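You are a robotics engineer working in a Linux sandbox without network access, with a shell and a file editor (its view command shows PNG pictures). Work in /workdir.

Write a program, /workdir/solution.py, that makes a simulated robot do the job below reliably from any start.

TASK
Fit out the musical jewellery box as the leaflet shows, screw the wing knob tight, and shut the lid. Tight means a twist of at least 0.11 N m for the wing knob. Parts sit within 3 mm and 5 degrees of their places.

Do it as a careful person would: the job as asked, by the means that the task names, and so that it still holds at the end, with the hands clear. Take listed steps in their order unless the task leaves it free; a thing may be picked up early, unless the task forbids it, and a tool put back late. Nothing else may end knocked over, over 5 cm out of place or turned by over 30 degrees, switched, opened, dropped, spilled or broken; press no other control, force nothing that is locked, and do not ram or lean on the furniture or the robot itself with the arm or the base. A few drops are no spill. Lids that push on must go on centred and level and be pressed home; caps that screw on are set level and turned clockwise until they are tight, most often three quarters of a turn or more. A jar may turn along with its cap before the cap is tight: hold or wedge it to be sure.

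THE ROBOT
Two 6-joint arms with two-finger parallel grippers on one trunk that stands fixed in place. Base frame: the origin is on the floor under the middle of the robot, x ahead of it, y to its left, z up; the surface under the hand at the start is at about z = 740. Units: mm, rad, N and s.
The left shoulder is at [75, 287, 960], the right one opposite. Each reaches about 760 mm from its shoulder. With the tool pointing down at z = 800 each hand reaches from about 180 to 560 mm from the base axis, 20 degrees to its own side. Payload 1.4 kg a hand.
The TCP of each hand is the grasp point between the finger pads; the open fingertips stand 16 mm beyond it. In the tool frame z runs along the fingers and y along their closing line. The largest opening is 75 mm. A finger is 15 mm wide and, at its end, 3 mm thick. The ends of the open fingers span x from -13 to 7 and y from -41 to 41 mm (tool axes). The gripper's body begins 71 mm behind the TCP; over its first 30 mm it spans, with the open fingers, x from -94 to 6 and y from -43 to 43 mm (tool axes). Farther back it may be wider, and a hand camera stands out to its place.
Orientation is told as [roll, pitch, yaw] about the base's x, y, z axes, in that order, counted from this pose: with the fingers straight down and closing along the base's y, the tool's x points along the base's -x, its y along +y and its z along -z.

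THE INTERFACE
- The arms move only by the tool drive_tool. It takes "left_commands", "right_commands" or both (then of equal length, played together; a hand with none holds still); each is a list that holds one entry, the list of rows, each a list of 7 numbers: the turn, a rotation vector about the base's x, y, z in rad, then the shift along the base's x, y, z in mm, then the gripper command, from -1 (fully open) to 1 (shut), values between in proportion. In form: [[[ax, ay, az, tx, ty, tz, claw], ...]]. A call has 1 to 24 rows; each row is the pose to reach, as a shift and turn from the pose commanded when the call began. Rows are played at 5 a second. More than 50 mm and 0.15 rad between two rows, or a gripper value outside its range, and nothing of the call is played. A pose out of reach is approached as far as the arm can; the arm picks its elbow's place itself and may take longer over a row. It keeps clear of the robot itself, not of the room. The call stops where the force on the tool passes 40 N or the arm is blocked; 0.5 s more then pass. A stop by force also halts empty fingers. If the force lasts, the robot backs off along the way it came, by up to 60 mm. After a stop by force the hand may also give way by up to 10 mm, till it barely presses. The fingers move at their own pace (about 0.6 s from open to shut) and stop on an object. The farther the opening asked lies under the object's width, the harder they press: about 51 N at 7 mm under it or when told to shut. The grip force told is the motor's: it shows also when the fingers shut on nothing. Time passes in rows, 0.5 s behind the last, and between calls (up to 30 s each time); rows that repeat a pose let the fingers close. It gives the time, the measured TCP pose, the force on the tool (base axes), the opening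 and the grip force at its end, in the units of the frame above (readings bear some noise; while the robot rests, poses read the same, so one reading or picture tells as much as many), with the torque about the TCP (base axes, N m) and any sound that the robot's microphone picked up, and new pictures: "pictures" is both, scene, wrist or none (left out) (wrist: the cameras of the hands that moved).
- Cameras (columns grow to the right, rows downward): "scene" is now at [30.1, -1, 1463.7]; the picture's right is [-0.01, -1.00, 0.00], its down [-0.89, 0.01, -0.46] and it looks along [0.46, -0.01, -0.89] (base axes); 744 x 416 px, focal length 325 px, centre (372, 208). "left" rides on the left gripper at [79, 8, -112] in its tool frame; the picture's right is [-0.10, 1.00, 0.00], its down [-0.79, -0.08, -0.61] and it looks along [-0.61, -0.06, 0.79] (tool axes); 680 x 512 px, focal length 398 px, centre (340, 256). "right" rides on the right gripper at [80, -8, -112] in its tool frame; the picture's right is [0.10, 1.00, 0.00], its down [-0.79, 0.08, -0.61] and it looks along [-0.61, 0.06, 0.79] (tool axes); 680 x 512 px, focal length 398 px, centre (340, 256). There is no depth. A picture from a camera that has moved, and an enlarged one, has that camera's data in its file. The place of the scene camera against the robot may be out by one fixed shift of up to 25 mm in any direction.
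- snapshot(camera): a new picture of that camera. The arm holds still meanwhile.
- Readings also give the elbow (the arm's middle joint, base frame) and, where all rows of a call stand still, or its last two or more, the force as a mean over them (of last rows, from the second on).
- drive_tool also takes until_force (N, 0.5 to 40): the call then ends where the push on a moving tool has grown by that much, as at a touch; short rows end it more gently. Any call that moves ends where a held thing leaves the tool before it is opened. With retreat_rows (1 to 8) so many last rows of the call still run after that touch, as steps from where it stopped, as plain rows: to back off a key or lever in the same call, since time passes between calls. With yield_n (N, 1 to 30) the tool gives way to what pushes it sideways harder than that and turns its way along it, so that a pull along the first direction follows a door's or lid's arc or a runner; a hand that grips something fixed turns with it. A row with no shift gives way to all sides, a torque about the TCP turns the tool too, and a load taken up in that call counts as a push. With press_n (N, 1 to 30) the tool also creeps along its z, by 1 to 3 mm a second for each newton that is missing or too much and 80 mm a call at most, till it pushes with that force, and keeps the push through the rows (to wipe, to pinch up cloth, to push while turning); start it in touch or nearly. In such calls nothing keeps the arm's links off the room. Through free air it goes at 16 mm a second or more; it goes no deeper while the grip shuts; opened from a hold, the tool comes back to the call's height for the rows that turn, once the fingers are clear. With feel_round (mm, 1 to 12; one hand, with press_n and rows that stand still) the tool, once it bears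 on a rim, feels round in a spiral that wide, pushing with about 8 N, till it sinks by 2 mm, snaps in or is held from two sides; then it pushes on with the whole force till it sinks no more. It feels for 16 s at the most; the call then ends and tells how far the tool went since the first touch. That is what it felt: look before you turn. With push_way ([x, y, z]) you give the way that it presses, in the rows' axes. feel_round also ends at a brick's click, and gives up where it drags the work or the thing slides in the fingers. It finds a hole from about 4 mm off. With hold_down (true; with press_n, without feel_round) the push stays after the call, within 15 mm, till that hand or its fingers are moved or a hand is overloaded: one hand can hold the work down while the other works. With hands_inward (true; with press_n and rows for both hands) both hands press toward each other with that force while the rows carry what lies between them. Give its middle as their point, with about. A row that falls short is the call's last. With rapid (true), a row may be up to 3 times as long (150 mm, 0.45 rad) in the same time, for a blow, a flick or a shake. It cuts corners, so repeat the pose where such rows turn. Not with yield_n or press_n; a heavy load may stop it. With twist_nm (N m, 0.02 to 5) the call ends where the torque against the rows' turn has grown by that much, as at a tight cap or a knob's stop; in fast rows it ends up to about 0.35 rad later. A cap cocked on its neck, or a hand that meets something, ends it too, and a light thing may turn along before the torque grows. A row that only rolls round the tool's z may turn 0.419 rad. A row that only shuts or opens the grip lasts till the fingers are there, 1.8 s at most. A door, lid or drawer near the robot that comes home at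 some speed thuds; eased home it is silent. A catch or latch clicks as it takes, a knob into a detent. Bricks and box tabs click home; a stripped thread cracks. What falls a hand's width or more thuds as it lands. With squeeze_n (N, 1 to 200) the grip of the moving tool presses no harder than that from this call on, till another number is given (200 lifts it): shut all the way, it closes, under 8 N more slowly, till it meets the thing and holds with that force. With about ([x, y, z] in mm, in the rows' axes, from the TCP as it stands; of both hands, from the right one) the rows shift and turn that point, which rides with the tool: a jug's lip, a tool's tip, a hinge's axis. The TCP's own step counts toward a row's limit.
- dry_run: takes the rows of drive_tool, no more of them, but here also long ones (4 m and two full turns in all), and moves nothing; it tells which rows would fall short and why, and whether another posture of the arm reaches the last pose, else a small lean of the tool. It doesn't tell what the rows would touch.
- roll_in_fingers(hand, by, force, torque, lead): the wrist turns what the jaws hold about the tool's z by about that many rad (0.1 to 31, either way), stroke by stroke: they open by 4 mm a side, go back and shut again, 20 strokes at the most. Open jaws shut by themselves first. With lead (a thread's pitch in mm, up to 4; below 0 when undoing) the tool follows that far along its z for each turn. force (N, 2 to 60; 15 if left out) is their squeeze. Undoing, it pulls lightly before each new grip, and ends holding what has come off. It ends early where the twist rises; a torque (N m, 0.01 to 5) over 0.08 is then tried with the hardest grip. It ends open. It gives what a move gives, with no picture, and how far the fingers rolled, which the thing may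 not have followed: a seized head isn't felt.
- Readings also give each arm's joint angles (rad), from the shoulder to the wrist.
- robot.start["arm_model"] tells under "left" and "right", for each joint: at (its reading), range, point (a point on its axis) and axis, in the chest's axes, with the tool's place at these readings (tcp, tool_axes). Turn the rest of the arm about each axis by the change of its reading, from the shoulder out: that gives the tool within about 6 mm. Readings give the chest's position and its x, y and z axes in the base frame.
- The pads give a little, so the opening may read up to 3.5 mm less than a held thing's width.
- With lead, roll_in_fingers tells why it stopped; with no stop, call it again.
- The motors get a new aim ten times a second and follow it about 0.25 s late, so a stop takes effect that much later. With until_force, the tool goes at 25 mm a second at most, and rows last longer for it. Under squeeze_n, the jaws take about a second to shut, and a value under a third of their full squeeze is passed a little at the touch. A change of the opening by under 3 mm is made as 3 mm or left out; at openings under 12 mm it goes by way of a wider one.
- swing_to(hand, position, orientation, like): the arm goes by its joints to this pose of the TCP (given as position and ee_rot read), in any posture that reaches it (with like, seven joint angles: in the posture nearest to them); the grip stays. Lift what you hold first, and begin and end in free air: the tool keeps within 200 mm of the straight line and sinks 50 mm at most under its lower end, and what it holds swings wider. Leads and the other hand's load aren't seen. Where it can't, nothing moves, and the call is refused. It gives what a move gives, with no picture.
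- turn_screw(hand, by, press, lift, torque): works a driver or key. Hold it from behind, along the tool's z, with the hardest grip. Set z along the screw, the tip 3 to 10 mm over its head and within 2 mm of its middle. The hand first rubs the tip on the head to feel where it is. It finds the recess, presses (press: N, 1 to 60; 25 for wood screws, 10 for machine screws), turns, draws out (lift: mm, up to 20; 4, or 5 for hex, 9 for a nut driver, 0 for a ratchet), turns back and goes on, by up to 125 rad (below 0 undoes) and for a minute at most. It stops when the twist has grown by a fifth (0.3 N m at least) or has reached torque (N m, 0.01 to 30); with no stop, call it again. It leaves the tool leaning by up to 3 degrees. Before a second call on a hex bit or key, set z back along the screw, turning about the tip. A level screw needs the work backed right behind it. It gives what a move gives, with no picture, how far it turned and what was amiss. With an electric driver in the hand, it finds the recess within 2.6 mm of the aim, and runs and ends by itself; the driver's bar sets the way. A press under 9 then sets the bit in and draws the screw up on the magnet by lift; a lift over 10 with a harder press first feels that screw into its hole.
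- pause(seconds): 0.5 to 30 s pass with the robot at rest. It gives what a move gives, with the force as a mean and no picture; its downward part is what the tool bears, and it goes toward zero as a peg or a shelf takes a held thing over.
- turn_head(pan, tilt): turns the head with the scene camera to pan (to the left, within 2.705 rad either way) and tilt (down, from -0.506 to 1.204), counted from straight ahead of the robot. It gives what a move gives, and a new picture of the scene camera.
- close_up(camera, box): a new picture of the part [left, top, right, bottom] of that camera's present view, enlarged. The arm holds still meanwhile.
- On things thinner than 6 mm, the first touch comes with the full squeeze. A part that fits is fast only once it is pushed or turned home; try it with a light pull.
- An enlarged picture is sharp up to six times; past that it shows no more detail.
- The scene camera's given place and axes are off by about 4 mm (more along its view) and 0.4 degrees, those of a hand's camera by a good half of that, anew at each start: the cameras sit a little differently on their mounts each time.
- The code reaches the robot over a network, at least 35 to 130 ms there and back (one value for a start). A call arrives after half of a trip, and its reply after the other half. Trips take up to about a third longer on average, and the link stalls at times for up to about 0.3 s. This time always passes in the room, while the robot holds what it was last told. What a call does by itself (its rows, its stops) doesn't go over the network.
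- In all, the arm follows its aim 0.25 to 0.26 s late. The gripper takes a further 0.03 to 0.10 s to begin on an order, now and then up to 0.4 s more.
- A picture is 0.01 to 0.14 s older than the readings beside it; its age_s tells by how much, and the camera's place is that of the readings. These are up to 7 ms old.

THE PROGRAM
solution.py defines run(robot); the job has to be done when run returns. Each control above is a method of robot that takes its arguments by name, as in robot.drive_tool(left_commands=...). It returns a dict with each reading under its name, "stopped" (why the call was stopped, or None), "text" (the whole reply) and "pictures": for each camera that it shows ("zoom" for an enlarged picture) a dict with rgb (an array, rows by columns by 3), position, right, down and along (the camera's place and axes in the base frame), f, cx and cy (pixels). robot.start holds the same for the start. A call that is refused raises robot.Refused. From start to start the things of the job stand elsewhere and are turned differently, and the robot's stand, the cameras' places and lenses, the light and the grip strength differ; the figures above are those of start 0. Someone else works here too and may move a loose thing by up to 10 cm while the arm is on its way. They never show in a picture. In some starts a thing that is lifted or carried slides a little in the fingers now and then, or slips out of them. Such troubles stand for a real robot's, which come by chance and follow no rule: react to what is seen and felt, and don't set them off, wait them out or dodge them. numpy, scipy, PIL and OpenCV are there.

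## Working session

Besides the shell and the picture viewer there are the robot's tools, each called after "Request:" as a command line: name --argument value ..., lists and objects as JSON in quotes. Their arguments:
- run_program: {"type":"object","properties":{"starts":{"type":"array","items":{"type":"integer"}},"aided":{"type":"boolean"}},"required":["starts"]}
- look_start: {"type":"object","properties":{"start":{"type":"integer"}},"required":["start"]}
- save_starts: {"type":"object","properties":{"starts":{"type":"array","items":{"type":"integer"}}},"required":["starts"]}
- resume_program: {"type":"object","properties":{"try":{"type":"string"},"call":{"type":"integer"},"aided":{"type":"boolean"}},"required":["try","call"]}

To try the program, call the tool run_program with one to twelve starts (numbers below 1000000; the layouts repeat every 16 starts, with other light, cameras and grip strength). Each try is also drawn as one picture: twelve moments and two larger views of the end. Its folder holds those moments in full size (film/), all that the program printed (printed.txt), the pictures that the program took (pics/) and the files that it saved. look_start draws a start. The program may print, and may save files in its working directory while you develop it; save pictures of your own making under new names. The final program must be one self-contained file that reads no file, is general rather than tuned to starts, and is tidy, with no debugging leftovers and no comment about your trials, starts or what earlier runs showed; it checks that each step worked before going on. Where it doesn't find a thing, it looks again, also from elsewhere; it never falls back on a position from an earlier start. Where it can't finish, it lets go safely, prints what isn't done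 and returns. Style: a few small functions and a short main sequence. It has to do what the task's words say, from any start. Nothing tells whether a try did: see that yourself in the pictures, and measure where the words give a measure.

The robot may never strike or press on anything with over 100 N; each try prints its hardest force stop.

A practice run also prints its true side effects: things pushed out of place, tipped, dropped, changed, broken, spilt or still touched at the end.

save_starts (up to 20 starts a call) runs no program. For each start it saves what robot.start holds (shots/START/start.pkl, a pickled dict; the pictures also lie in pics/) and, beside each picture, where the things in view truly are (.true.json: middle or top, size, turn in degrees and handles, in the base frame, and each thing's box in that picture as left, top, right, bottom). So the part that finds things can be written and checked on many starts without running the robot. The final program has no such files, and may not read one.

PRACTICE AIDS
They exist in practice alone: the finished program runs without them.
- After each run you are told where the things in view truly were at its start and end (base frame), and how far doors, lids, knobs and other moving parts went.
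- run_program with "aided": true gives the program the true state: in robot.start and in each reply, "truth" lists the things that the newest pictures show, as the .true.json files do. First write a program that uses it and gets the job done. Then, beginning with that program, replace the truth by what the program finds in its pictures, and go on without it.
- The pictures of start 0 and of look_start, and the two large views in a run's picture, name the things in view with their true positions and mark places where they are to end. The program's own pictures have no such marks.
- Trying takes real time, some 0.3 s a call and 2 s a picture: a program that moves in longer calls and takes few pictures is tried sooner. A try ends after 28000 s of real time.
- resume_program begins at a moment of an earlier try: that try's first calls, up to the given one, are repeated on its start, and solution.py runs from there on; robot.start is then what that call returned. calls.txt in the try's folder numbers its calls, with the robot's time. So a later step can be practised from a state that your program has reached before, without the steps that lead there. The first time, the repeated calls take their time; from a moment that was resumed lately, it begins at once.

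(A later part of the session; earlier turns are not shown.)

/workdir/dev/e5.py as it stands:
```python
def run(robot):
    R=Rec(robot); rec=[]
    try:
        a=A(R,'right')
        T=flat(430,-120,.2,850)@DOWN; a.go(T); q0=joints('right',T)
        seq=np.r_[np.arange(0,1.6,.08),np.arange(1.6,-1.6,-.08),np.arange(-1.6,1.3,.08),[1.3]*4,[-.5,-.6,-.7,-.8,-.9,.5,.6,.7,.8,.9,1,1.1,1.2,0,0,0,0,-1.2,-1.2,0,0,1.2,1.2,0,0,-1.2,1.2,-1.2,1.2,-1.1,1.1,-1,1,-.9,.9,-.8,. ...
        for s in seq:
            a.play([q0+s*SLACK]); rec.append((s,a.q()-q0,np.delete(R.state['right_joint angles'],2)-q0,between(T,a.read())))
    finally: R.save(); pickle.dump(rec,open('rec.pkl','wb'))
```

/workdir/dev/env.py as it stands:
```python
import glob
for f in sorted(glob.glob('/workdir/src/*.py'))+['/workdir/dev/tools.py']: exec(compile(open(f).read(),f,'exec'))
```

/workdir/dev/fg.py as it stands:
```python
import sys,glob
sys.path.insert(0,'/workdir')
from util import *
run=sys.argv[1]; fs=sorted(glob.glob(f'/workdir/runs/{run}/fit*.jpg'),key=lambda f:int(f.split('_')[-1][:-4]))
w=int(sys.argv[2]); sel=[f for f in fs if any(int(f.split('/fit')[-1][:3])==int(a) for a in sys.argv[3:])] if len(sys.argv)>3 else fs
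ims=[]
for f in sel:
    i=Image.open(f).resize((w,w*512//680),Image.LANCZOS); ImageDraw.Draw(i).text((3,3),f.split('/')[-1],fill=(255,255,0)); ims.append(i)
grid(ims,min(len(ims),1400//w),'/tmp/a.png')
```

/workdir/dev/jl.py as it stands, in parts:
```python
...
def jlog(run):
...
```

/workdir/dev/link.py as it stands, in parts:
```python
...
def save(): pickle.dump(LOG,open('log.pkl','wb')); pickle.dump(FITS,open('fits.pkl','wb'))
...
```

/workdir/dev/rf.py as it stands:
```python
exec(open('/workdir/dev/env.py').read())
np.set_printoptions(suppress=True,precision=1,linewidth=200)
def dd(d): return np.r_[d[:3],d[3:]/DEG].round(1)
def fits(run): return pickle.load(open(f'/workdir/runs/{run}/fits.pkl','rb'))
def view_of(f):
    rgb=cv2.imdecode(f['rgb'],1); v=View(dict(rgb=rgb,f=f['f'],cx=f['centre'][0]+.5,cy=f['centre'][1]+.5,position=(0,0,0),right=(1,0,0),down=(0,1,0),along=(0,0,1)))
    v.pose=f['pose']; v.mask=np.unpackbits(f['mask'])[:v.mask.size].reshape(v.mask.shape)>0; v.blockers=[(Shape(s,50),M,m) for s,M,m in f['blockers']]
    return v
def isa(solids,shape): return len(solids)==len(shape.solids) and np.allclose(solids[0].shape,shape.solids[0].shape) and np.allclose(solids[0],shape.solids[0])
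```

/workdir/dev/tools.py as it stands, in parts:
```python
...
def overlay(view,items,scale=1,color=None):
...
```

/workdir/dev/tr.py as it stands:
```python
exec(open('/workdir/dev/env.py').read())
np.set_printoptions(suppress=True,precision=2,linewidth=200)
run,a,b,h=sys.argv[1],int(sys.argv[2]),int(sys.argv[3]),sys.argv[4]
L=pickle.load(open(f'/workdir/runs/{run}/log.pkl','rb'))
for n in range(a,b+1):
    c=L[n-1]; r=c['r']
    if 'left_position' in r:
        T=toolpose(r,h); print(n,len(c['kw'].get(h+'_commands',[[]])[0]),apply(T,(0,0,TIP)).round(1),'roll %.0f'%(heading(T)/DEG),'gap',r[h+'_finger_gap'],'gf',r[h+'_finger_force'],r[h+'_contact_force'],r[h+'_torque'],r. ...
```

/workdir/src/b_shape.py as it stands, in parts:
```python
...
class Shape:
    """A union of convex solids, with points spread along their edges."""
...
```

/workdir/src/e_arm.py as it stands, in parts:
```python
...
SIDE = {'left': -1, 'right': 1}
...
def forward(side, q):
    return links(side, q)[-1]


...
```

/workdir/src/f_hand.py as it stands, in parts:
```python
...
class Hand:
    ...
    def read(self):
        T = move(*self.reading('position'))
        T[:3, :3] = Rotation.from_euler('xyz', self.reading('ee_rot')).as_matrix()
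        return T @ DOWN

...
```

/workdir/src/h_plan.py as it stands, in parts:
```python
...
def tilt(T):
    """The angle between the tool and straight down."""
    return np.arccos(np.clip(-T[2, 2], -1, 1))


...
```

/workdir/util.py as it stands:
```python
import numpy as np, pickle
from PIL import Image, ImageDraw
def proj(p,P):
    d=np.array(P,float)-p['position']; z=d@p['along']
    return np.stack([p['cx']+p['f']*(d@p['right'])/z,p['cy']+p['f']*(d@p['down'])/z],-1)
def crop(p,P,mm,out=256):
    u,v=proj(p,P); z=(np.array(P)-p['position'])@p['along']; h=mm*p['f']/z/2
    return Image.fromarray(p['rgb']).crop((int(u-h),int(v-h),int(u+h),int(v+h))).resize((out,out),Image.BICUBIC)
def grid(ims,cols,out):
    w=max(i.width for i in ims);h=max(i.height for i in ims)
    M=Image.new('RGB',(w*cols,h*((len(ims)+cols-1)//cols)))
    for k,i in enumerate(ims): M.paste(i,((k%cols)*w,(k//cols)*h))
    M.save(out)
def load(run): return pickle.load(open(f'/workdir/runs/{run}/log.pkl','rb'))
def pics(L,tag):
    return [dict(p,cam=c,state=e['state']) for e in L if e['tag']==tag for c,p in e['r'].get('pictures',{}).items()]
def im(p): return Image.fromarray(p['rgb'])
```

```bash
cd /workdir && ls runs/*/rec.pkl; cat dev/e5.py | cut -c200-500 | sed -n 6,7p; cat > /tmp/q.py <<'E'
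import pickle,numpy as np,glob,sys
sys.path.insert(0,'/workdir')
from PIL import Image,ImageDraw
f=[f for f in glob.glob('/workdir/runs/0*/rec.pkl')]
for g in f:
    r=pickle.load(open(g,'rb'))
    if len(r[0])==4 and np.isscalar(r[0][0]) and not isinstance(r[0][0],str): rec=r; print(g,len(r))
S=np.array([0.0065, 0.018, 0.019, 0.015, 0.013, 0.014])
im=Image.new('RGB',(1400,900),'white'); d=ImageDraw.Draw(im)
for j in range(6):
    y0=75+150*j; d.line([0,y0,1400,y0],fill='grey')
    k=1400/len(rec); sc=70/(1.6*S[j])
    d.line([(i*k,y0-r[0]*S[j]*sc) for i,r in enumerate(rec)],fill='blue'); d.line([(i*k,y0-r[1][j]*sc) for i,r in enumerate(rec)],fill='red',width=2); d.text((2,y0-70),'j%d'%j,fill='black')
im.save('/tmp/a.png')
E
python3 /tmp/q.py
```

```text
runs/007_start0/rec.pkl
runs/009_start1/rec.pkl
runs/010_start1/rec.pkl
1.1,-1,1,-.9,.9,-.8,.8,-.7,.7,-.6,.6,0]]

/workdir/runs/010_start1/rec.pkl 143
```

View /tmp/a.png

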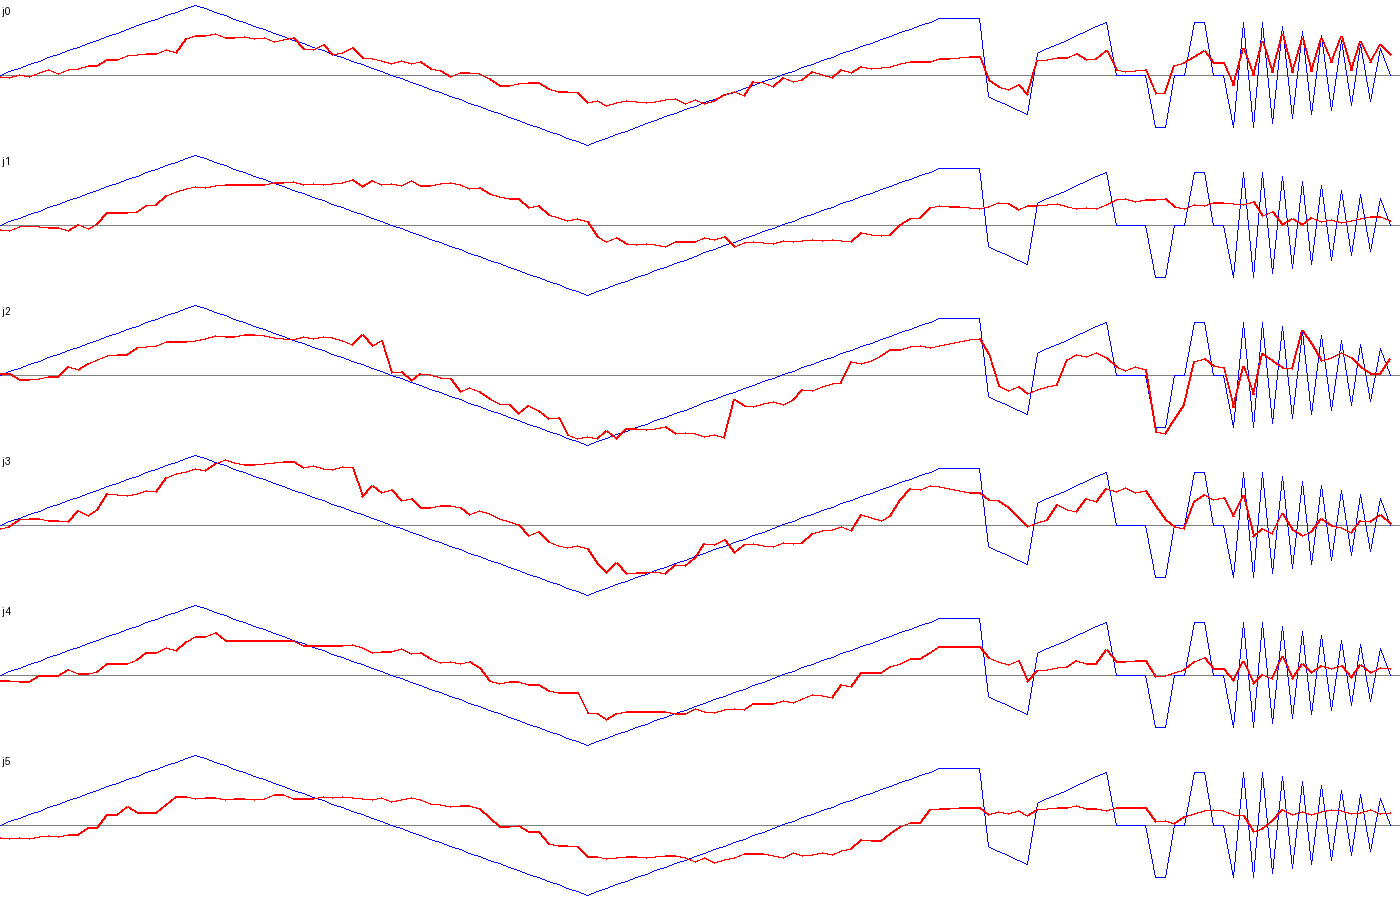

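```bash
cd /workdir && python3 dev/tr.py 030_start1 774 796 left | cut -c1-150;  python3 dev/tr.py 030_start1 774 783 right| cut -c1-150; python3 dev/fg.py 030_start1 460 782 820 830 840 844 854
```

```text
774 0 [179.  535.  971.3] roll -128 gap 24.1 gf 0.1 [0.4, 0.5, -0.2] [0.02, 0.02, -0.02]  
775 0 [179.  535.  971.3] roll -128 gap 24.1 gf 0.1 [-0.1, -0.4, 0.0] [-0.01, 0.03, -0.02]  
776 0 [179.  535.  971.3] roll -128 gap 24.1 gf 0.2 [0.3, -0.2, 1.0] [0.01, 0.01, 0.01]  
777 0 [179.  535.  971.3] roll -128 gap 24.1 gf 0.0 [0.3, -0.5, -0.4] [0.0, 0.0, 0.0]  
778 1 [179.1 534.9 971.3] roll -128 gap 75.1 gf 0.0 [-0.5, -0.3, -0.2] [-0.02, -0.02, 0.02]  
779 13 [510.1 353.4 968.5] roll 170 gap 75.1 gf 0.0 [-4.3, -4.1, -3.2] [0.08, 0.03, -0.01]  
780 12 [524.7  -6.9 889.6] roll 130 gap 75.1 gf 0.1 [-7.8, 1.5, -0.5] [0.04, -0.01, 0.07]  
781 4 [523.9 -21.3 881.4] roll 131 gap 75.1 gf 0.0 [8.3, -0.4, 0.4] [0.1, -0.01, -0.01]  
783 16 [527.1 -29.2 881.1] roll 131 gap 75.1 gf 0.1 [-4.2, 1.6, -1.4] [-0.03, -0.03, 0.01]  
784 11 [490.2  -2.1 790.6] roll 139 gap 75.1 gf 0.0 [-23.2, 2.0, 0.0] [-0.06, -0.12, 0.0]  stopped in row 7 (left hand): the force on the tool passed 
786 13 [491.6  -2.5 801.2] roll 139 gap 75.1 gf 0.0 [2.7, -1.1, -2.6] [-0.04, 0.07, 0.02]  stopped in row 7 (left hand): the force on the tool passed 
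788 13 [485.1  -0.5 801.9] roll 140 gap 75.1 gf 0.1 [6.8, -0.5, -1.9] [-0.01, 0.05, 0.01]  stopped in row 13 (left hand): the force on the tool passed
790 13 [488.2  -1.6 812.2] roll 140 gap 75.1 gf 0.0 [6.2, -2.0, -2.5] [0.04, 0.04, -0.01]  stopped in row 13 (left hand): the force on the tool passed
792 10 [490.6  21.  770.4] roll 142 gap 75.1 gf 0.0 [5.8, 0.1, -1.6] [0.09, -0.01, 0.01]  stopped in row 9 (left hand): the force on the tool passed i
794 13 [518.9  12.6 862.1] roll 135 gap 75.1 gf 0.1 [-7.6, -1.0, -1.3] [-0.15, -0.45, 0.0]  
795 0 [518.1  12.8 855.4] roll 136 gap 75.1 gf 0.0 [5.2, -0.6, 0.0] [0.01, 0.05, 0.02]  
796 0 [516.7  13.1 851.8] roll 136 gap 75.1 gf 0.0 [6.7, -0.1, -0.5] [0.01, 0.05, -0.03]  
774 1 [ 571.6 -254.8  756.9] roll -178 gap 22.4 gf 0.1 [3.2, 0.7, 0.2] [-0.04, -0.02, 0.0]  
775 1 [ 565.3 -255.4  751.4] roll -178 gap 6.8 gf 32.6 [-4.1, -1.1, -0.4] [-0.02, -0.11, -0.07]  
776 1 [ 565.3 -255.4  751.4] roll -178 gap 6.8 gf 32.4 [-4.7, 0.3, 0.4] [-0.02, -0.1, -0.05]  
777 23 [ 524.6 -260.   831.7] roll -170 gap 6.8 gf 33.2 [0.8, 0.1, 0.8] [0.11, 0.08, -0.42]  
778 0 [ 524.6 -260.   831.8] roll -170 gap 6.8 gf 33.2 [1.0, 0.2, 1.7] [0.21, 0.06, -0.28]  
779 0 [ 524.6 -259.7  832.1] roll -170 gap 6.8 gf 32.3 [2.1, -0.3, -0.1] [0.08, -0.08, -0.41]  
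780 0 [ 524.6 -259.5  832.3] roll -170 gap 6.8 gf 33.1 [1.5, -0.9, 0.6] [0.13, -0.09, -0.3]  
781 0 [ 524.6 -259.4  832.3] roll -170 gap 6.8 gf 32.6 [1.5, 0.1, 0.6] [0.14, -0.07, -0.36]  
783 0 [ 524.5 -259.2  832.4] roll -170 gap 6.8 gf 32.6 [1.2, -0.2, -0.4] [0.22, -0.09, -0.27]  
```

View /tmp/a.png

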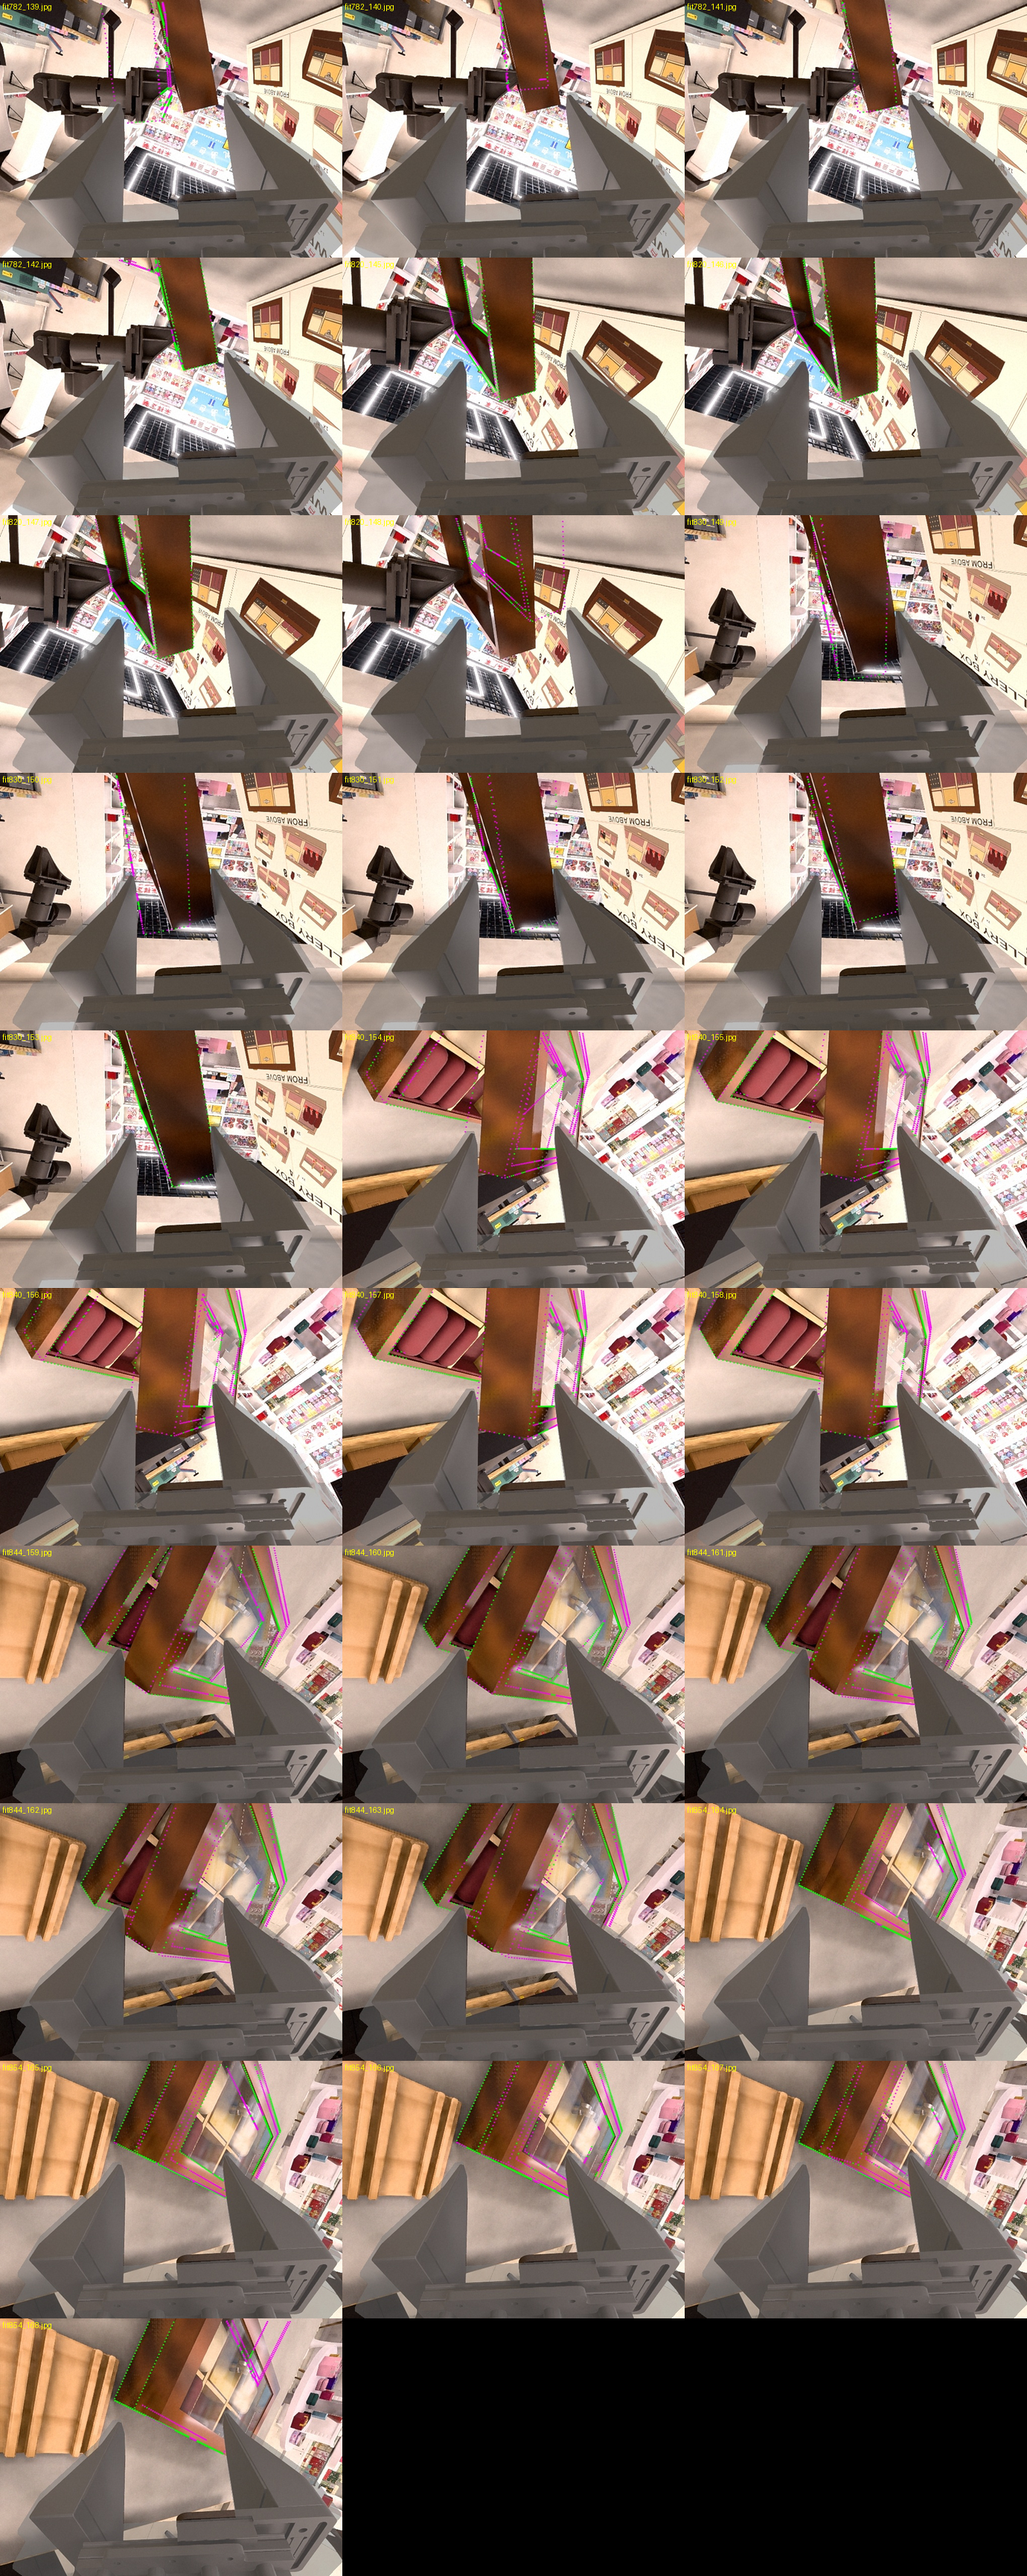

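```bash
cd /workdir && cat > /tmp/q.py <<'E'
exec(open('/workdir/dev/jl.py').read().split("if __name__")[0]); exec(open('/workdir/dev/rf.py').read())
J=jlog('030_start1')
for e in J['left']:
    if 781<=e['n']<=784: print(e['n']); print(np.round(e['qa'][::3],2)); print('q',e['q'].round(2))
F=[f for f in fits('030_start1') if f['n']==854][0]; v=view_of(F)
F2=[f for f in fits('030_start1') if f['n']==844][2]; v2=view_of(F2)
grid([Image.fromarray(v.rgb),overlay(v,[(Shape(F['solids'],3),F['out'][0])])],2,'/tmp/a.png')
E
python3 /tmp/q.py
```

```text
781
[[ 0.3  1.1  0.7  1.   0.4 -0.8]
 [ 0.3  1.1  0.8  0.8  0.4 -0.7]]
q [ 0.3  1.2  0.7  1.   0.4 -0.8]
783
[[ 0.3  1.2  0.6  1.   0.4 -0.8]
 [ 0.3  1.4  0.4  1.2  0.4 -0.7]
 [ 0.4  1.4  0.4  1.2  0.4 -0.7]
 [ 0.4  1.4  0.4  1.2  0.3 -0.7]
 [ 0.4  1.4  0.4  1.2  0.3 -0.7]
 [ 0.4  1.5  0.4  1.2  0.3 -0.7]]
q [ 0.3  1.3  0.4  1.1  0.4 -0.8]
784
[[ 0.4  1.6  0.3  1.3  0.3 -0.7]
 [ 0.4  1.6  0.3  1.4  0.3 -0.8]
 [ 0.3  1.6  0.4  1.5  0.3 -0.8]
 [ 0.3  1.5  0.5  1.5  0.3 -0.9]]
q [ 0.3  1.4  0.6  1.2  0.4 -0.9]
```

View /tmp/a.png

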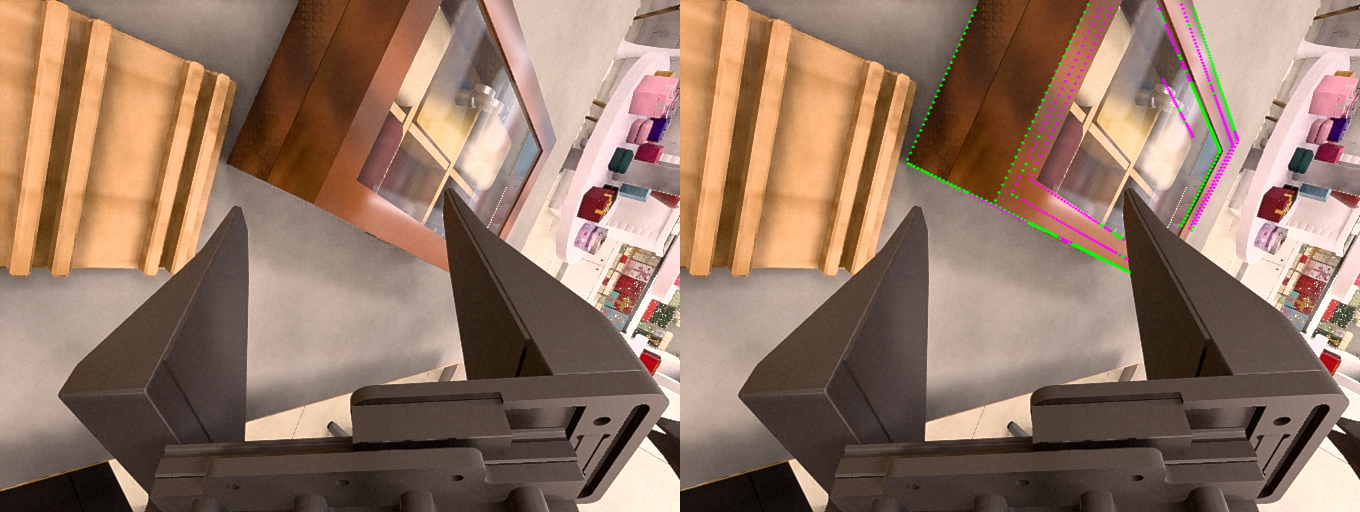

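```bash
cd /workdir && cat > /tmp/q.py <<'E'
exec(open('/workdir/dev/jl.py').read().split("if __name__")[0])
rows=[]
for run in ('030_start1','030_start2','030_start7','030_start9'):
    J=jlog(run)
    for h in J:
        out=[]
        for j in range(6):
            for s in (1,-1):
                v=[]
                for e in J[h]:
                    qa=e['qa'][:,j]
                    if len(qa)>=4 and not e['stopped'] and s*(qa[-2]-qa[-3])>0.003 and s*(qa[-3]-qa[-4])>0.003 and s*(e['q'][j]-e['q0'][j])>0.01 and e['n']<1000:
                        v.append(s*(qa[-1]-e['q'][j])*1e3); T=forward(h,e['q']); rows.append((j,s,v[-1],np.hypot(T[0,3]-60,T[1,3]+300*SIDE[h]),(qa[-2]-qa[-3])*s,tilt(T)))
                out.append('%3.0f±%-2.0f'%(np.median(v),1.48*np.median(abs(v-np.median(v)))) if len(v)>3 else '      ')
        print(run[4:],h[0],' '.join(out))
R=np.array(rows)
for j in range(6):
    for s in (1,-1):
        r=R[(R[:,0]==j)&(R[:,1]==s)]; A=np.c_[np.ones(len(r)),(r[:,3]-400)/100,np.minimum(r[:,4],0.05)/0.05,r[:,5]]; c=np.linalg.lstsq(A,r[:,2],rcond=None)[0]; print(j,s,len(r),c,np.std(r[:,2]-A@c).round(1))
E
python3 /tmp/q.py
```

```text
start1 l   5±3    7±2   20±9   19±6   13±5   20±8   13±7   14±8   14±4   17±4   14±7   11±4 
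start1 r   5±3    6±2   17±4   25±5   15±5   17±6   12±4   12±7   10±5   15±3   24±3   19±5 
start2 l   7±4    8±3   18±4   21±6   16±6   17±6   11±5   17±6   12±4   15±3   11±4   15±6 
start2 r   3±2    4±2   18±6   19±6   14±6   16±7    9±8   17±8   11±3   12±4   20±4   16±8 
start7 l   2±2    7±5   20±3   26±8   20±5   14±5    9±5   19±6   15±7   12±9   11±7   14±3 
start7 r   5±3    6±2   22±6   21±8   13±7   22±6   13±6   11±7   11±6   12±4   22±4   15±7 
start9 l   5±3    2±4   26±7   18±7   14±10  31±8   23±9   12±13  14±4   13±4   13±3    7±9 
start9 r   7±3   10±3   27±7   22±5    3±9   29±7   15±5    8±6   15±1   15±3   18±3   19±4 
0 1 201 [ 4.9 -1.1 -2.9  5.2] 5.3
0 -1 617 [ 9.3 -2.1 -2.1 -6.9] 3.3
1 1 612 [22.3  2.4 -1.  -7. ] 8.8
1 -1 572 [23.7  2.7 -2.6 -5.2] 6.9
2 1 666 [ 5.8  0.9  4.4 15. ] 10.6
2 -1 566 [18.7 -0.7  9.3 -9.7] 11.3
3 1 577 [11.7 -0.8  3.8  0. ] 7.2
3 -1 792 [ 7.  -0.3  8.7 16.9] 9.0
4 1 121 [13.1  1.3 11.7 -7.4] 6.6
4 -1 104 [11.4  0.6  6.3  6.3] 7.1
5 1 778 [ 5.6  0.5 14.1  4.3] 4.7
5 -1 269 [10.9  0.2  9.7 -1.9] 7.1
```

```bash
cd /workdir && ls && ls src dev runs | head -100 && wc -l src/*.py && cat build.sh && cat src/a_geom.py src/b_shape.py src/c_fit.py
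```

```text
build.sh
d0
dev
mont.py
old
pics
runs
shots
solution.py
src
start0
util.py
dev:
_blob.py
an2.py
base0.py
base1.py
blob.py
c_box.py
c_box2.py
c_err.py
c_grip.py
c_parts.py
e1.py
e10.py
e11.py
e12.py
e13.py
e14.py
e15.py
e2.py
e3.py
e4.py
e5.py
e6.py
e7.py
e8.py
e9.py
ed.py
env.py
f.py
fake.py
fg.py
jl.py
kin0.py
kin1.py
l.py
layouts.pkl
layouts.py
link.py
mk.py
p.py
rf.py
surveyed.pkl
surveyed0.pkl
surveyed1.pkl
surveyed10.pkl
surveyed11.pkl
surveyed12.pkl
surveyed13.pkl
surveyed14.pkl
surveyed15.pkl
surveyed2.pkl
surveyed3.pkl
surveyed4.pkl
surveyed5.pkl
surveyed6.pkl
surveyed7.pkl
surveyed8.pkl
surveyed9.pkl
sv.py
tools.py
tr.py

runs:
002_start1
003_start0
004_start0
004_start1
004_start2
004_start3
004_start4
004_start5
004_start6
004_start7
005_start10
005_start11
005_start12
005_start13
005_start14
005_start15
005_start8
005_start9
006_start0
007_start0
008_start0
008_start16
009_start1
010_start1
011_start0
012_start100
012_start101
012_start102
012_start103
012_start104
012_start105
012_start106
012_start107
013_start0
014_start1
014_start13
015_start13
   71 src/a_geom.py
   97 src/b_shape.py
  187 src/c_fit.py
   66 src/d_models.py
   55 src/e_arm.py
   76 src/e_kit.py
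  179 src/f_hand.py
  149 src/g_find.py
   61 src/h_plan.py
  155 src/i_bench.py
  256 src/j_moves.py
   78 src/k_knob.py
  217 src/l_lid.py
   91 src/m_main.py
 1738 total
#!/bin/bash
cd /workdir; cat src/*.py dev/link.py "$@" > solution.py; python3 -c "import ast;ast.parse(open('/workdir/solution.py').read())"
from dataclasses import dataclass, replace
from functools import cache, partial
from itertools import islice, pairwise, product, takewhile

import cv2
import numpy as np
from scipy import ndimage
from scipy.spatial import ConvexHull
from scipy.spatial.transform import Rotation

TABLE = 740.0
DEG = np.pi / 180
BOTH = (1, -1)


# ---------------------------------------------------------------- poses

def move(x=0.0, y=0.0, z=0.0):
    T = np.eye(4)
    T[:3, 3] = x, y, z
    return T


def turn(axis, angle):
    i, j = {'x': (1, 2), 'y': (2, 0), 'z': (0, 1)}[axis]
    T = np.eye(4)
    T[i, i] = T[j, j] = np.cos(angle)
    T[j, i], T[i, j] = np.sin(angle), -np.sin(angle)
    return T


def inv(T):
    M = np.eye(4)
    M[:3, :3], M[:3, 3] = T[:3, :3].T, -T[:3, :3].T @ T[:3, 3]
    return M


def apply(T, points):
    return np.asarray(points, float) @ T[:3, :3].T + T[:3, 3]


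def nudge(T, d):
    """T shifted by d[:3] and turned about its own origin by d[3:], both in the outer axes."""
    M = T.copy()
    M[:3, :3] = Rotation.from_rotvec(d[3:]).as_matrix() @ T[:3, :3]
    M[:3, 3] += d[:3]
    return M


def between(A, B):
    """The nudge that takes A to B."""
    return np.r_[B[:3, 3] - A[:3, 3], Rotation.from_matrix(B[:3, :3] @ A[:3, :3].T).as_rotvec()]


def raised(T, height):
    return move(z=height) @ T


def heading(T):
    return np.arctan2(T[1, 0], T[0, 0])


def flat(x, y, yaw, z=TABLE):
    return move(x, y, z) @ turn('z', yaw)


def norm(v):
    return float(np.linalg.norm(v))


DOWN = turn('y', np.pi)


# ---------------------------------------------------------------- shapes

def block(x0, x1, y0, y1, z0, z1):
    return np.array([(x, y, z) for x in (x0, x1) for y in (y0, y1) for z in (z0, z1)], float)


def lathe(profile, x=0.0, y=0.0, sides=24):
    """An upright round body from (radius, height) pairs."""
    a = np.arange(sides) * 2 * np.pi / sides
    return np.array([(x + r * np.cos(t), y + r * np.sin(t), z) for r, z in profile for t in a])


def slab(length, width, radius, profile, sides=4):
    """A body with a rounded oblong plan from (inset, height) pairs."""
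    points = []
    for k, (sx, sy) in enumerate(((1, 1), (-1, 1), (-1, -1), (1, -1))):
        for a in (k + np.linspace(0, 1, sides + 1)) * np.pi / 2:
            points += [(sx * (length / 2 - radius) + (radius - inset) * np.cos(a),
                        sy * (width / 2 - radius) + (radius - inset) * np.sin(a), z) for inset, z in profile]
    return np.array(points)


def disc(radius, x, y, z, sides=16):
    """A hole or a dot, of which only the rim matters."""
    return lathe([(radius, z), (radius, z + 0.05)], x, y, sides)


def plank(corners, thickness=5.1):
    return np.array([(x, y, z) for x, z in corners for y in (-thickness / 2, thickness / 2)])


def rounding(radius, z, way):
    """The (inset, height) pairs of a rounded top (way 1) or bottom (way -1)."""
    return [(radius * (1 - np.cos(a)), z - way * radius * (1 - np.sin(a))) for a in np.linspace(0, np.pi / 2, 4)]


class Shape:
    """A union of convex solids, with points spread along their edges."""

    def __init__(self, solids, step=2.0, crease=35):
        self.solids, self.step, self.crease, self.planes, rows = solids, step, crease, [], []
        self.corners = np.vstack(solids)
        self.radius = np.hypot(*self.corners[:, :2].T).max()
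        first = 0
        for corners in solids:
            hull = ConvexHull(corners)
            self.planes.append(np.unique(hull.equations.round(5), axis=0))
            for i, others in enumerate(hull.neighbors):
                for k, j in enumerate(others):
                    n1, n2 = hull.equations[i, :3], hull.equations[j, :3]
                    if i < j and n1 @ n2 < 0.99999:
                        a, b = np.delete(hull.simplices[i], k)
                        n = max(1, round(norm(corners[b] - corners[a]) / step))
                        rows += [(first + a, first + b, (m + 0.5) / n, *n1, *n2) for m in range(n)]
            first += len(corners)
        rows = np.array(rows)
        self.ends, self.share = rows[:, :2].astype(int), rows[:, 2:3]
        a, b = self.corners[self.ends[:, 0]], self.corners[self.ends[:, 1]]
        self.points = a + (b - a) * self.share
        self.along = (b - a) / np.linalg.norm(b - a, axis=1, keepdims=True)
        self.n1, self.n2 = rows[:, 3:6], rows[:, 6:9]
        self.sharp = (self.n1 * self.n2).sum(1) < np.cos(crease * DEG)
        touching = sum(((self.points @ p[:, :3].T + p[:, 3]).max(1) < 0.02).astype(int) for p in self.planes)
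        self.free = touching < 2

    def hides(self, eye, points, margin=-0.05):
        """Which points lie behind or in the shape, grown by margin, as seen from eye."""
        hidden = np.zeros(len(points), bool)
        for p in self.planes:
            at_eye = p[:, :3] @ eye + p[:, 3] - margin
            at_point = points @ p[:, :3].T + p[:, 3] - margin
            cross = at_eye / (at_eye - at_point + 1e-12)
            enter = np.where((at_eye > 0) & (at_point <= 0), cross, 0).max(1)
            leave = np.where((at_eye <= 0) & (at_point > 0), cross, 1).min(1)
            hidden |= (enter < leave) & ~((at_eye > 0) & (at_point > 0)).any(1)
        return hidden

    def distance(self, points):
        """About how far the nearest of the points lies outside the shape."""
        outside = np.maximum(self.corners.min(0) - points, points - self.corners.max(0)).max(1)
        near = points[outside < 12]
        if not len(near):
            return outside.min()
        return min(12, *((near @ p[:, :3].T + p[:, 3]).max(1).min() for p in self.planes))

    def edges(self, eye):
        """The numbers of the edge points that show from eye."""
        sight = eye - self.points
        f1, f2 = (sight * self.n1).sum(1) > 0, (sight * self.n2).sum(1) > 0
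        found = np.flatnonzero(self.free & ((f1 != f2) | (self.sharp & f1)))
        return found[~self.hides(eye, self.points[found])]


def joined(*placed, step=3.0):
    return Shape([apply(T, solid) for shape, T in placed for solid in shape.solids], step)


# ---------------------------------------------------------------- fitting shapes to pictures

class View:
    """A picture and the pose of its camera."""

    def __init__(self, picture):
        self.rgb, self.f = picture['rgb'], picture['f']
        self.centre = np.array([picture['cx'], picture['cy']]) - 0.5
        self.size = np.array(self.rgb.shape[1::-1])
        self.pose = move(*picture['position'])
        self.pose[:3, :3] = Rotation.from_matrix(np.c_[picture['right'], picture['down'], picture['along']]).as_matrix()
        self.tone = cv2.GaussianBlur(np.log(self.rgb.astype(np.float32) + 20), (0, 0), 0.7)
        self.blockers, self.mask = [], np.ones(self.rgb.shape[:2], bool)

    @property
    def eye(self):
        return self.pose[:3, 3]

    def project(self, points):
        p = apply(inv(self.pose), points)
        return self.centre + self.f * p[..., :2] / np.maximum(p[..., 2:], 1)

    def on_level(self, pixels, z):
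        rays = np.c_[(np.reshape(pixels, (-1, 2)) - self.centre) / self.f, np.ones(np.size(pixels) // 2)]
        rays = rays @ self.pose[:3, :3].T
        return self.eye + rays * (z - self.eye[2]) / rays[:, 2:]

    def shows(self, points, border=4):
        uv = self.project(points)
        seen = ((uv > border) & (uv < self.size - 1 - border)).all(1) & ((points - self.eye) @ self.pose[:3, 2] > 20)
        seen[seen] = self.mask[tuple(uv[seen].astype(int).T[::-1])]
        for shape, T, margin in self.blockers:
            seen[seen] = ~shape.hides(apply(inv(T), self.eye), apply(inv(T), points[seen]), margin)
        return seen

    def silhouette(self, shape, T):
        covered = np.zeros(self.mask.shape, np.uint8)
        for solid in shape.solids:
            cv2.fillConvexPoly(covered, cv2.convexHull(self.project(apply(T, solid)).astype(np.int32)), 1)
        return covered > 0

    def sample(self, uv):
        uv = uv.astype(np.float32)
        return cv2.remap(self.tone, uv[..., 0], uv[..., 1], cv2.INTER_LINEAR, borderMode=cv2.BORDER_REPLICATE)


def contrast(step):
    """How much two neighbouring tones differ; a change of hue counts more than one of brightness."""
    grey = step.mean(-1, keepdims=True)
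    return np.sqrt(grey[..., 0] ** 2 + 3 * ((step - grey) ** 2).sum(-1))


def outline(view, shape, T):
    """The edge points of a posed shape that the view shows: numbers, places, pixels and unit normals."""
    index = shape.edges(apply(inv(T), view.eye))
    index = index[view.shows(apply(T, shape.points[index]))]
    points = apply(T, shape.points[index])
    uv = view.project(points)
    tangent = view.project(points + 0.1 * shape.along[index] @ T[:3, :3].T) - uv
    normal = tangent[:, ::-1] * (1, -1) / (np.linalg.norm(tangent, axis=1, keepdims=True) + 1e-9)
    return index, points, uv, normal


def rarity(normal):
    """Weights, of mean one, that give the few edges in an odd direction their say."""
    sector = np.round(np.arctan2(normal[:, 1], normal[:, 0]) * 8 / np.pi).astype(int) % 8
    counts = np.bincount(sector, minlength=8)
    weight = (counts + np.roll(counts, 1) + np.roll(counts, -1) + 0.03 * len(normal))[sector] ** -0.7
    return sector, weight / weight.mean()


def edge_profiles(view, uv, normal, reach):
    """Edge strength, from 0 to 1, at whole pixels along each normal."""
    offsets = np.arange(-reach - 2, reach + 3)
    line = uv[:, None] + offsets[:, None] * normal[:, None]
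    side = (normal[:, ::-1] * (1, -1))[:, None]
    tones = [view.sample(line + k * side) for k in (-1.5, 0, 1.5)]
    mean = sum(tones) / 3
    across = contrast(mean[:, 2:] - mean[:, :-2]) / 2
    along = contrast(tones[2] - tones[0])[:, 1:-1] / 3
    strength = np.maximum(across - 0.8 * along - 0.006, 0)
    return strength / (strength + 0.03), across


def match_edges(view, uv, normal, reach):
    """For each point, the offset along its normal to the likeliest edge, and how sure that edge is."""
    strength, across = edge_profiles(view, uv, normal, reach)
    peak = (across[:, 1:-1] >= across[:, 2:]) & (across[:, 1:-1] > across[:, :-2])
    offsets = np.arange(-reach, reach + 1)
    merit = peak * strength[:, 1:-1] * np.exp(-0.5 * (offsets / (0.7 * reach)) ** 2)
    best, rows = merit.argmax(1), np.arange(len(uv))
    a, b, c = (across[rows, best + k] for k in range(3))
    fine = np.clip(0.5 * (a - c) / (a - 2 * b + c - 1e-9), -0.5, 0.5)
    return offsets[best] + fine, (peak * strength[:, 1:-1])[rows, best]


def refine(views, shape, T, spread, reaches=(10, 6, 4, 3, 2), prior=None):
    """Draws a posed shape onto the edges in the views; spread is the prior's doubt in mm and rad.

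    Gives the pose, the share of its outline that is borne out, and the pose's information matrix."""
    prior = T if prior is None else prior
    belief = np.diag(1 / np.asarray(spread, float) ** 2)
    support, information = 0.0, belief
    for reach in reaches:
        rows, offsets, sure = [], [], []
        for view in views:
            _, points, uv, normal = outline(view, shape, T)
            if len(uv):
                offset, weight = match_edges(view, uv, normal, reach)
                local = apply(inv(view.pose), points)
                slope = np.c_[normal, -(normal * local[:, :2]).sum(1) / local[:, 2]] * view.f / local[:, 2:]
                slope = slope @ view.pose[:3, :3].T
                rows.append(np.c_[slope, np.cross(points - T[:3, 3], slope)])
                offsets.append(offset)
                sure.append(weight * rarity(normal)[1])
        if sum(map(len, rows)) < 10:
            return T, 0.0, belief
        rows, offsets, sure = np.vstack(rows), np.concatenate(offsets), np.concatenate(sure)
        d, back = np.zeros(6), between(T, prior)
        for scale in reach * np.array([0.7, 0.45, 0.3, 0.22]):
            weight = sure / (1 + ((offsets - rows @ d) / scale) ** 2) ** 2 / max(1.0, 2 * scale) ** 2
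            information = belief + rows.T @ (rows * weight[:, None])
            d = np.linalg.solve(information, rows.T @ (weight * offsets) + belief @ back)
        support = float(np.mean(sure * np.exp(-0.5 * (offsets - rows @ d) ** 2)))
        T = nudge(T, d)
    return T, support, information


def slide_onto(view, shape, T, reach, turns=(0.0,), grain=1.2, keep=3):
    """The best few poses among those that are T slid across the view and turned about the vertical."""
    poses = [nudge(T, np.array([0, 0, 0, 0, 0, angle])) for angle in turns]
    drawn = [(M, *outline(view, shape, M)[1:]) for M in poses]
    drawn = [item for item in drawn if len(item[1]) > 10]
    if not drawn:
        return []
    scale = view.f / np.mean([apply(inv(view.pose), points)[:, 2].mean() for _, points, _, _ in drawn])
    cell = max(1.0, grain * scale)
    n = int(np.ceil(reach * scale / cell))
    spanned = np.vstack([uv for _, _, uv, _ in drawn])
    corner = spanned.min(0) - (n + 2) * cell
    grid = corner + cell * np.moveaxis(np.indices((np.ptp(spanned, axis=0) / cell).astype(int) + 2 * n + 6), 0, -1)
    grid = grid.transpose(1, 0, 2).astype(np.float32)
    tone = cv2.remap(cv2.GaussianBlur(view.tone, (0, 0), 0.45 * cell), grid, None, cv2.INTER_LINEAR)
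    seen = ndimage.minimum_filter(cv2.remap(view.mask.astype(np.uint8), grid, None, cv2.INTER_NEAREST), 5) > 0
    gy, gx = np.gradient(tone, axis=(0, 1))
    slopes = np.array([contrast(gx * np.cos(a) + gy * np.sin(a)) for a in np.arange(8) * np.pi / 8])
    maps = np.maximum(slopes - np.roll(slopes, 4, 0) - 0.006, 0)
    maps = np.where(seen, maps / (maps + 0.04), 0.2).astype(np.float32)
    windows = np.lib.stride_tricks.sliding_window_view(maps, (2 * n + 1, 2 * n + 1), (1, 2))
    found = []
    for M, _, uv, normal in drawn:
        thin = 1 + len(uv) // 300
        col, row = (np.round((uv[::thin] - corner) / cell).astype(int) - n).T
        sector, weight = rarity(normal[::thin])
        score = np.average(windows[sector, row, col], axis=0, weights=weight)
        for r, c in np.argwhere((score == ndimage.maximum_filter(score, 5)) & (score > 0.75 * score.max())):
            found.append((score[r, c], move(*view.pose[:3, :2] @ (c - n, r - n) * cell / scale) @ M))
    return [M for _, M in sorted(found, key=lambda item: -item[0])[:keep]]


def locate(view, shape, T, spread, reach, variants=((0,) * 6,)):
    """The best fit of a shape within reach mm of T, or of T nudged by one of the variants, and its support."""
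    def best(guesses):
        rough = sorted((refine([view], shape, M, spread, (9, 6, 4), T) for M in guesses), key=lambda fit: -fit[1])
        return max((refine([view], shape, M, spread, (4, 3, 2, 2), T) for M, _, _ in rough[:3]), key=lambda fit: fit[1])

    grain = max(0.8, shape.radius / 60)
    starts = [nudge(T, np.array(d)) for d in variants]
    fit = best([T] + [M for start in starts for M in slide_onto(view, shape, start, reach, grain=grain, keep=2)])
    for _ in range(3):
        rival = best(neighbours(view, shape, fit[0], fit[2])) if fit[1] else fit
        if rival[1] < fit[1] + 0.01:
            break
        fit = rival
    return fit[:2]


def neighbours(view, shape, T, information):
    """Poses that put the outline some pixels away, since a fit may have caught on an edge next to the right one."""
    _, points, uv, normal = outline(view, shape, T)
    units = np.array([1, 1, 1, *[1 / shape.radius] * 3])
    for way in np.linalg.eigh(information * units * units[:, None])[1].T * units:
        moved = view.project(apply(nudge(T, way) @ inv(T), points)) - uv
        size = min(1 / (np.sqrt(np.mean((moved * normal).sum(1) ** 2)) + 1e-6), 0.012 * shape.radius + 0.2)
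        yield from (nudge(T, pixels * size * way) for pixels in (-12, -5, 5, 12))
```

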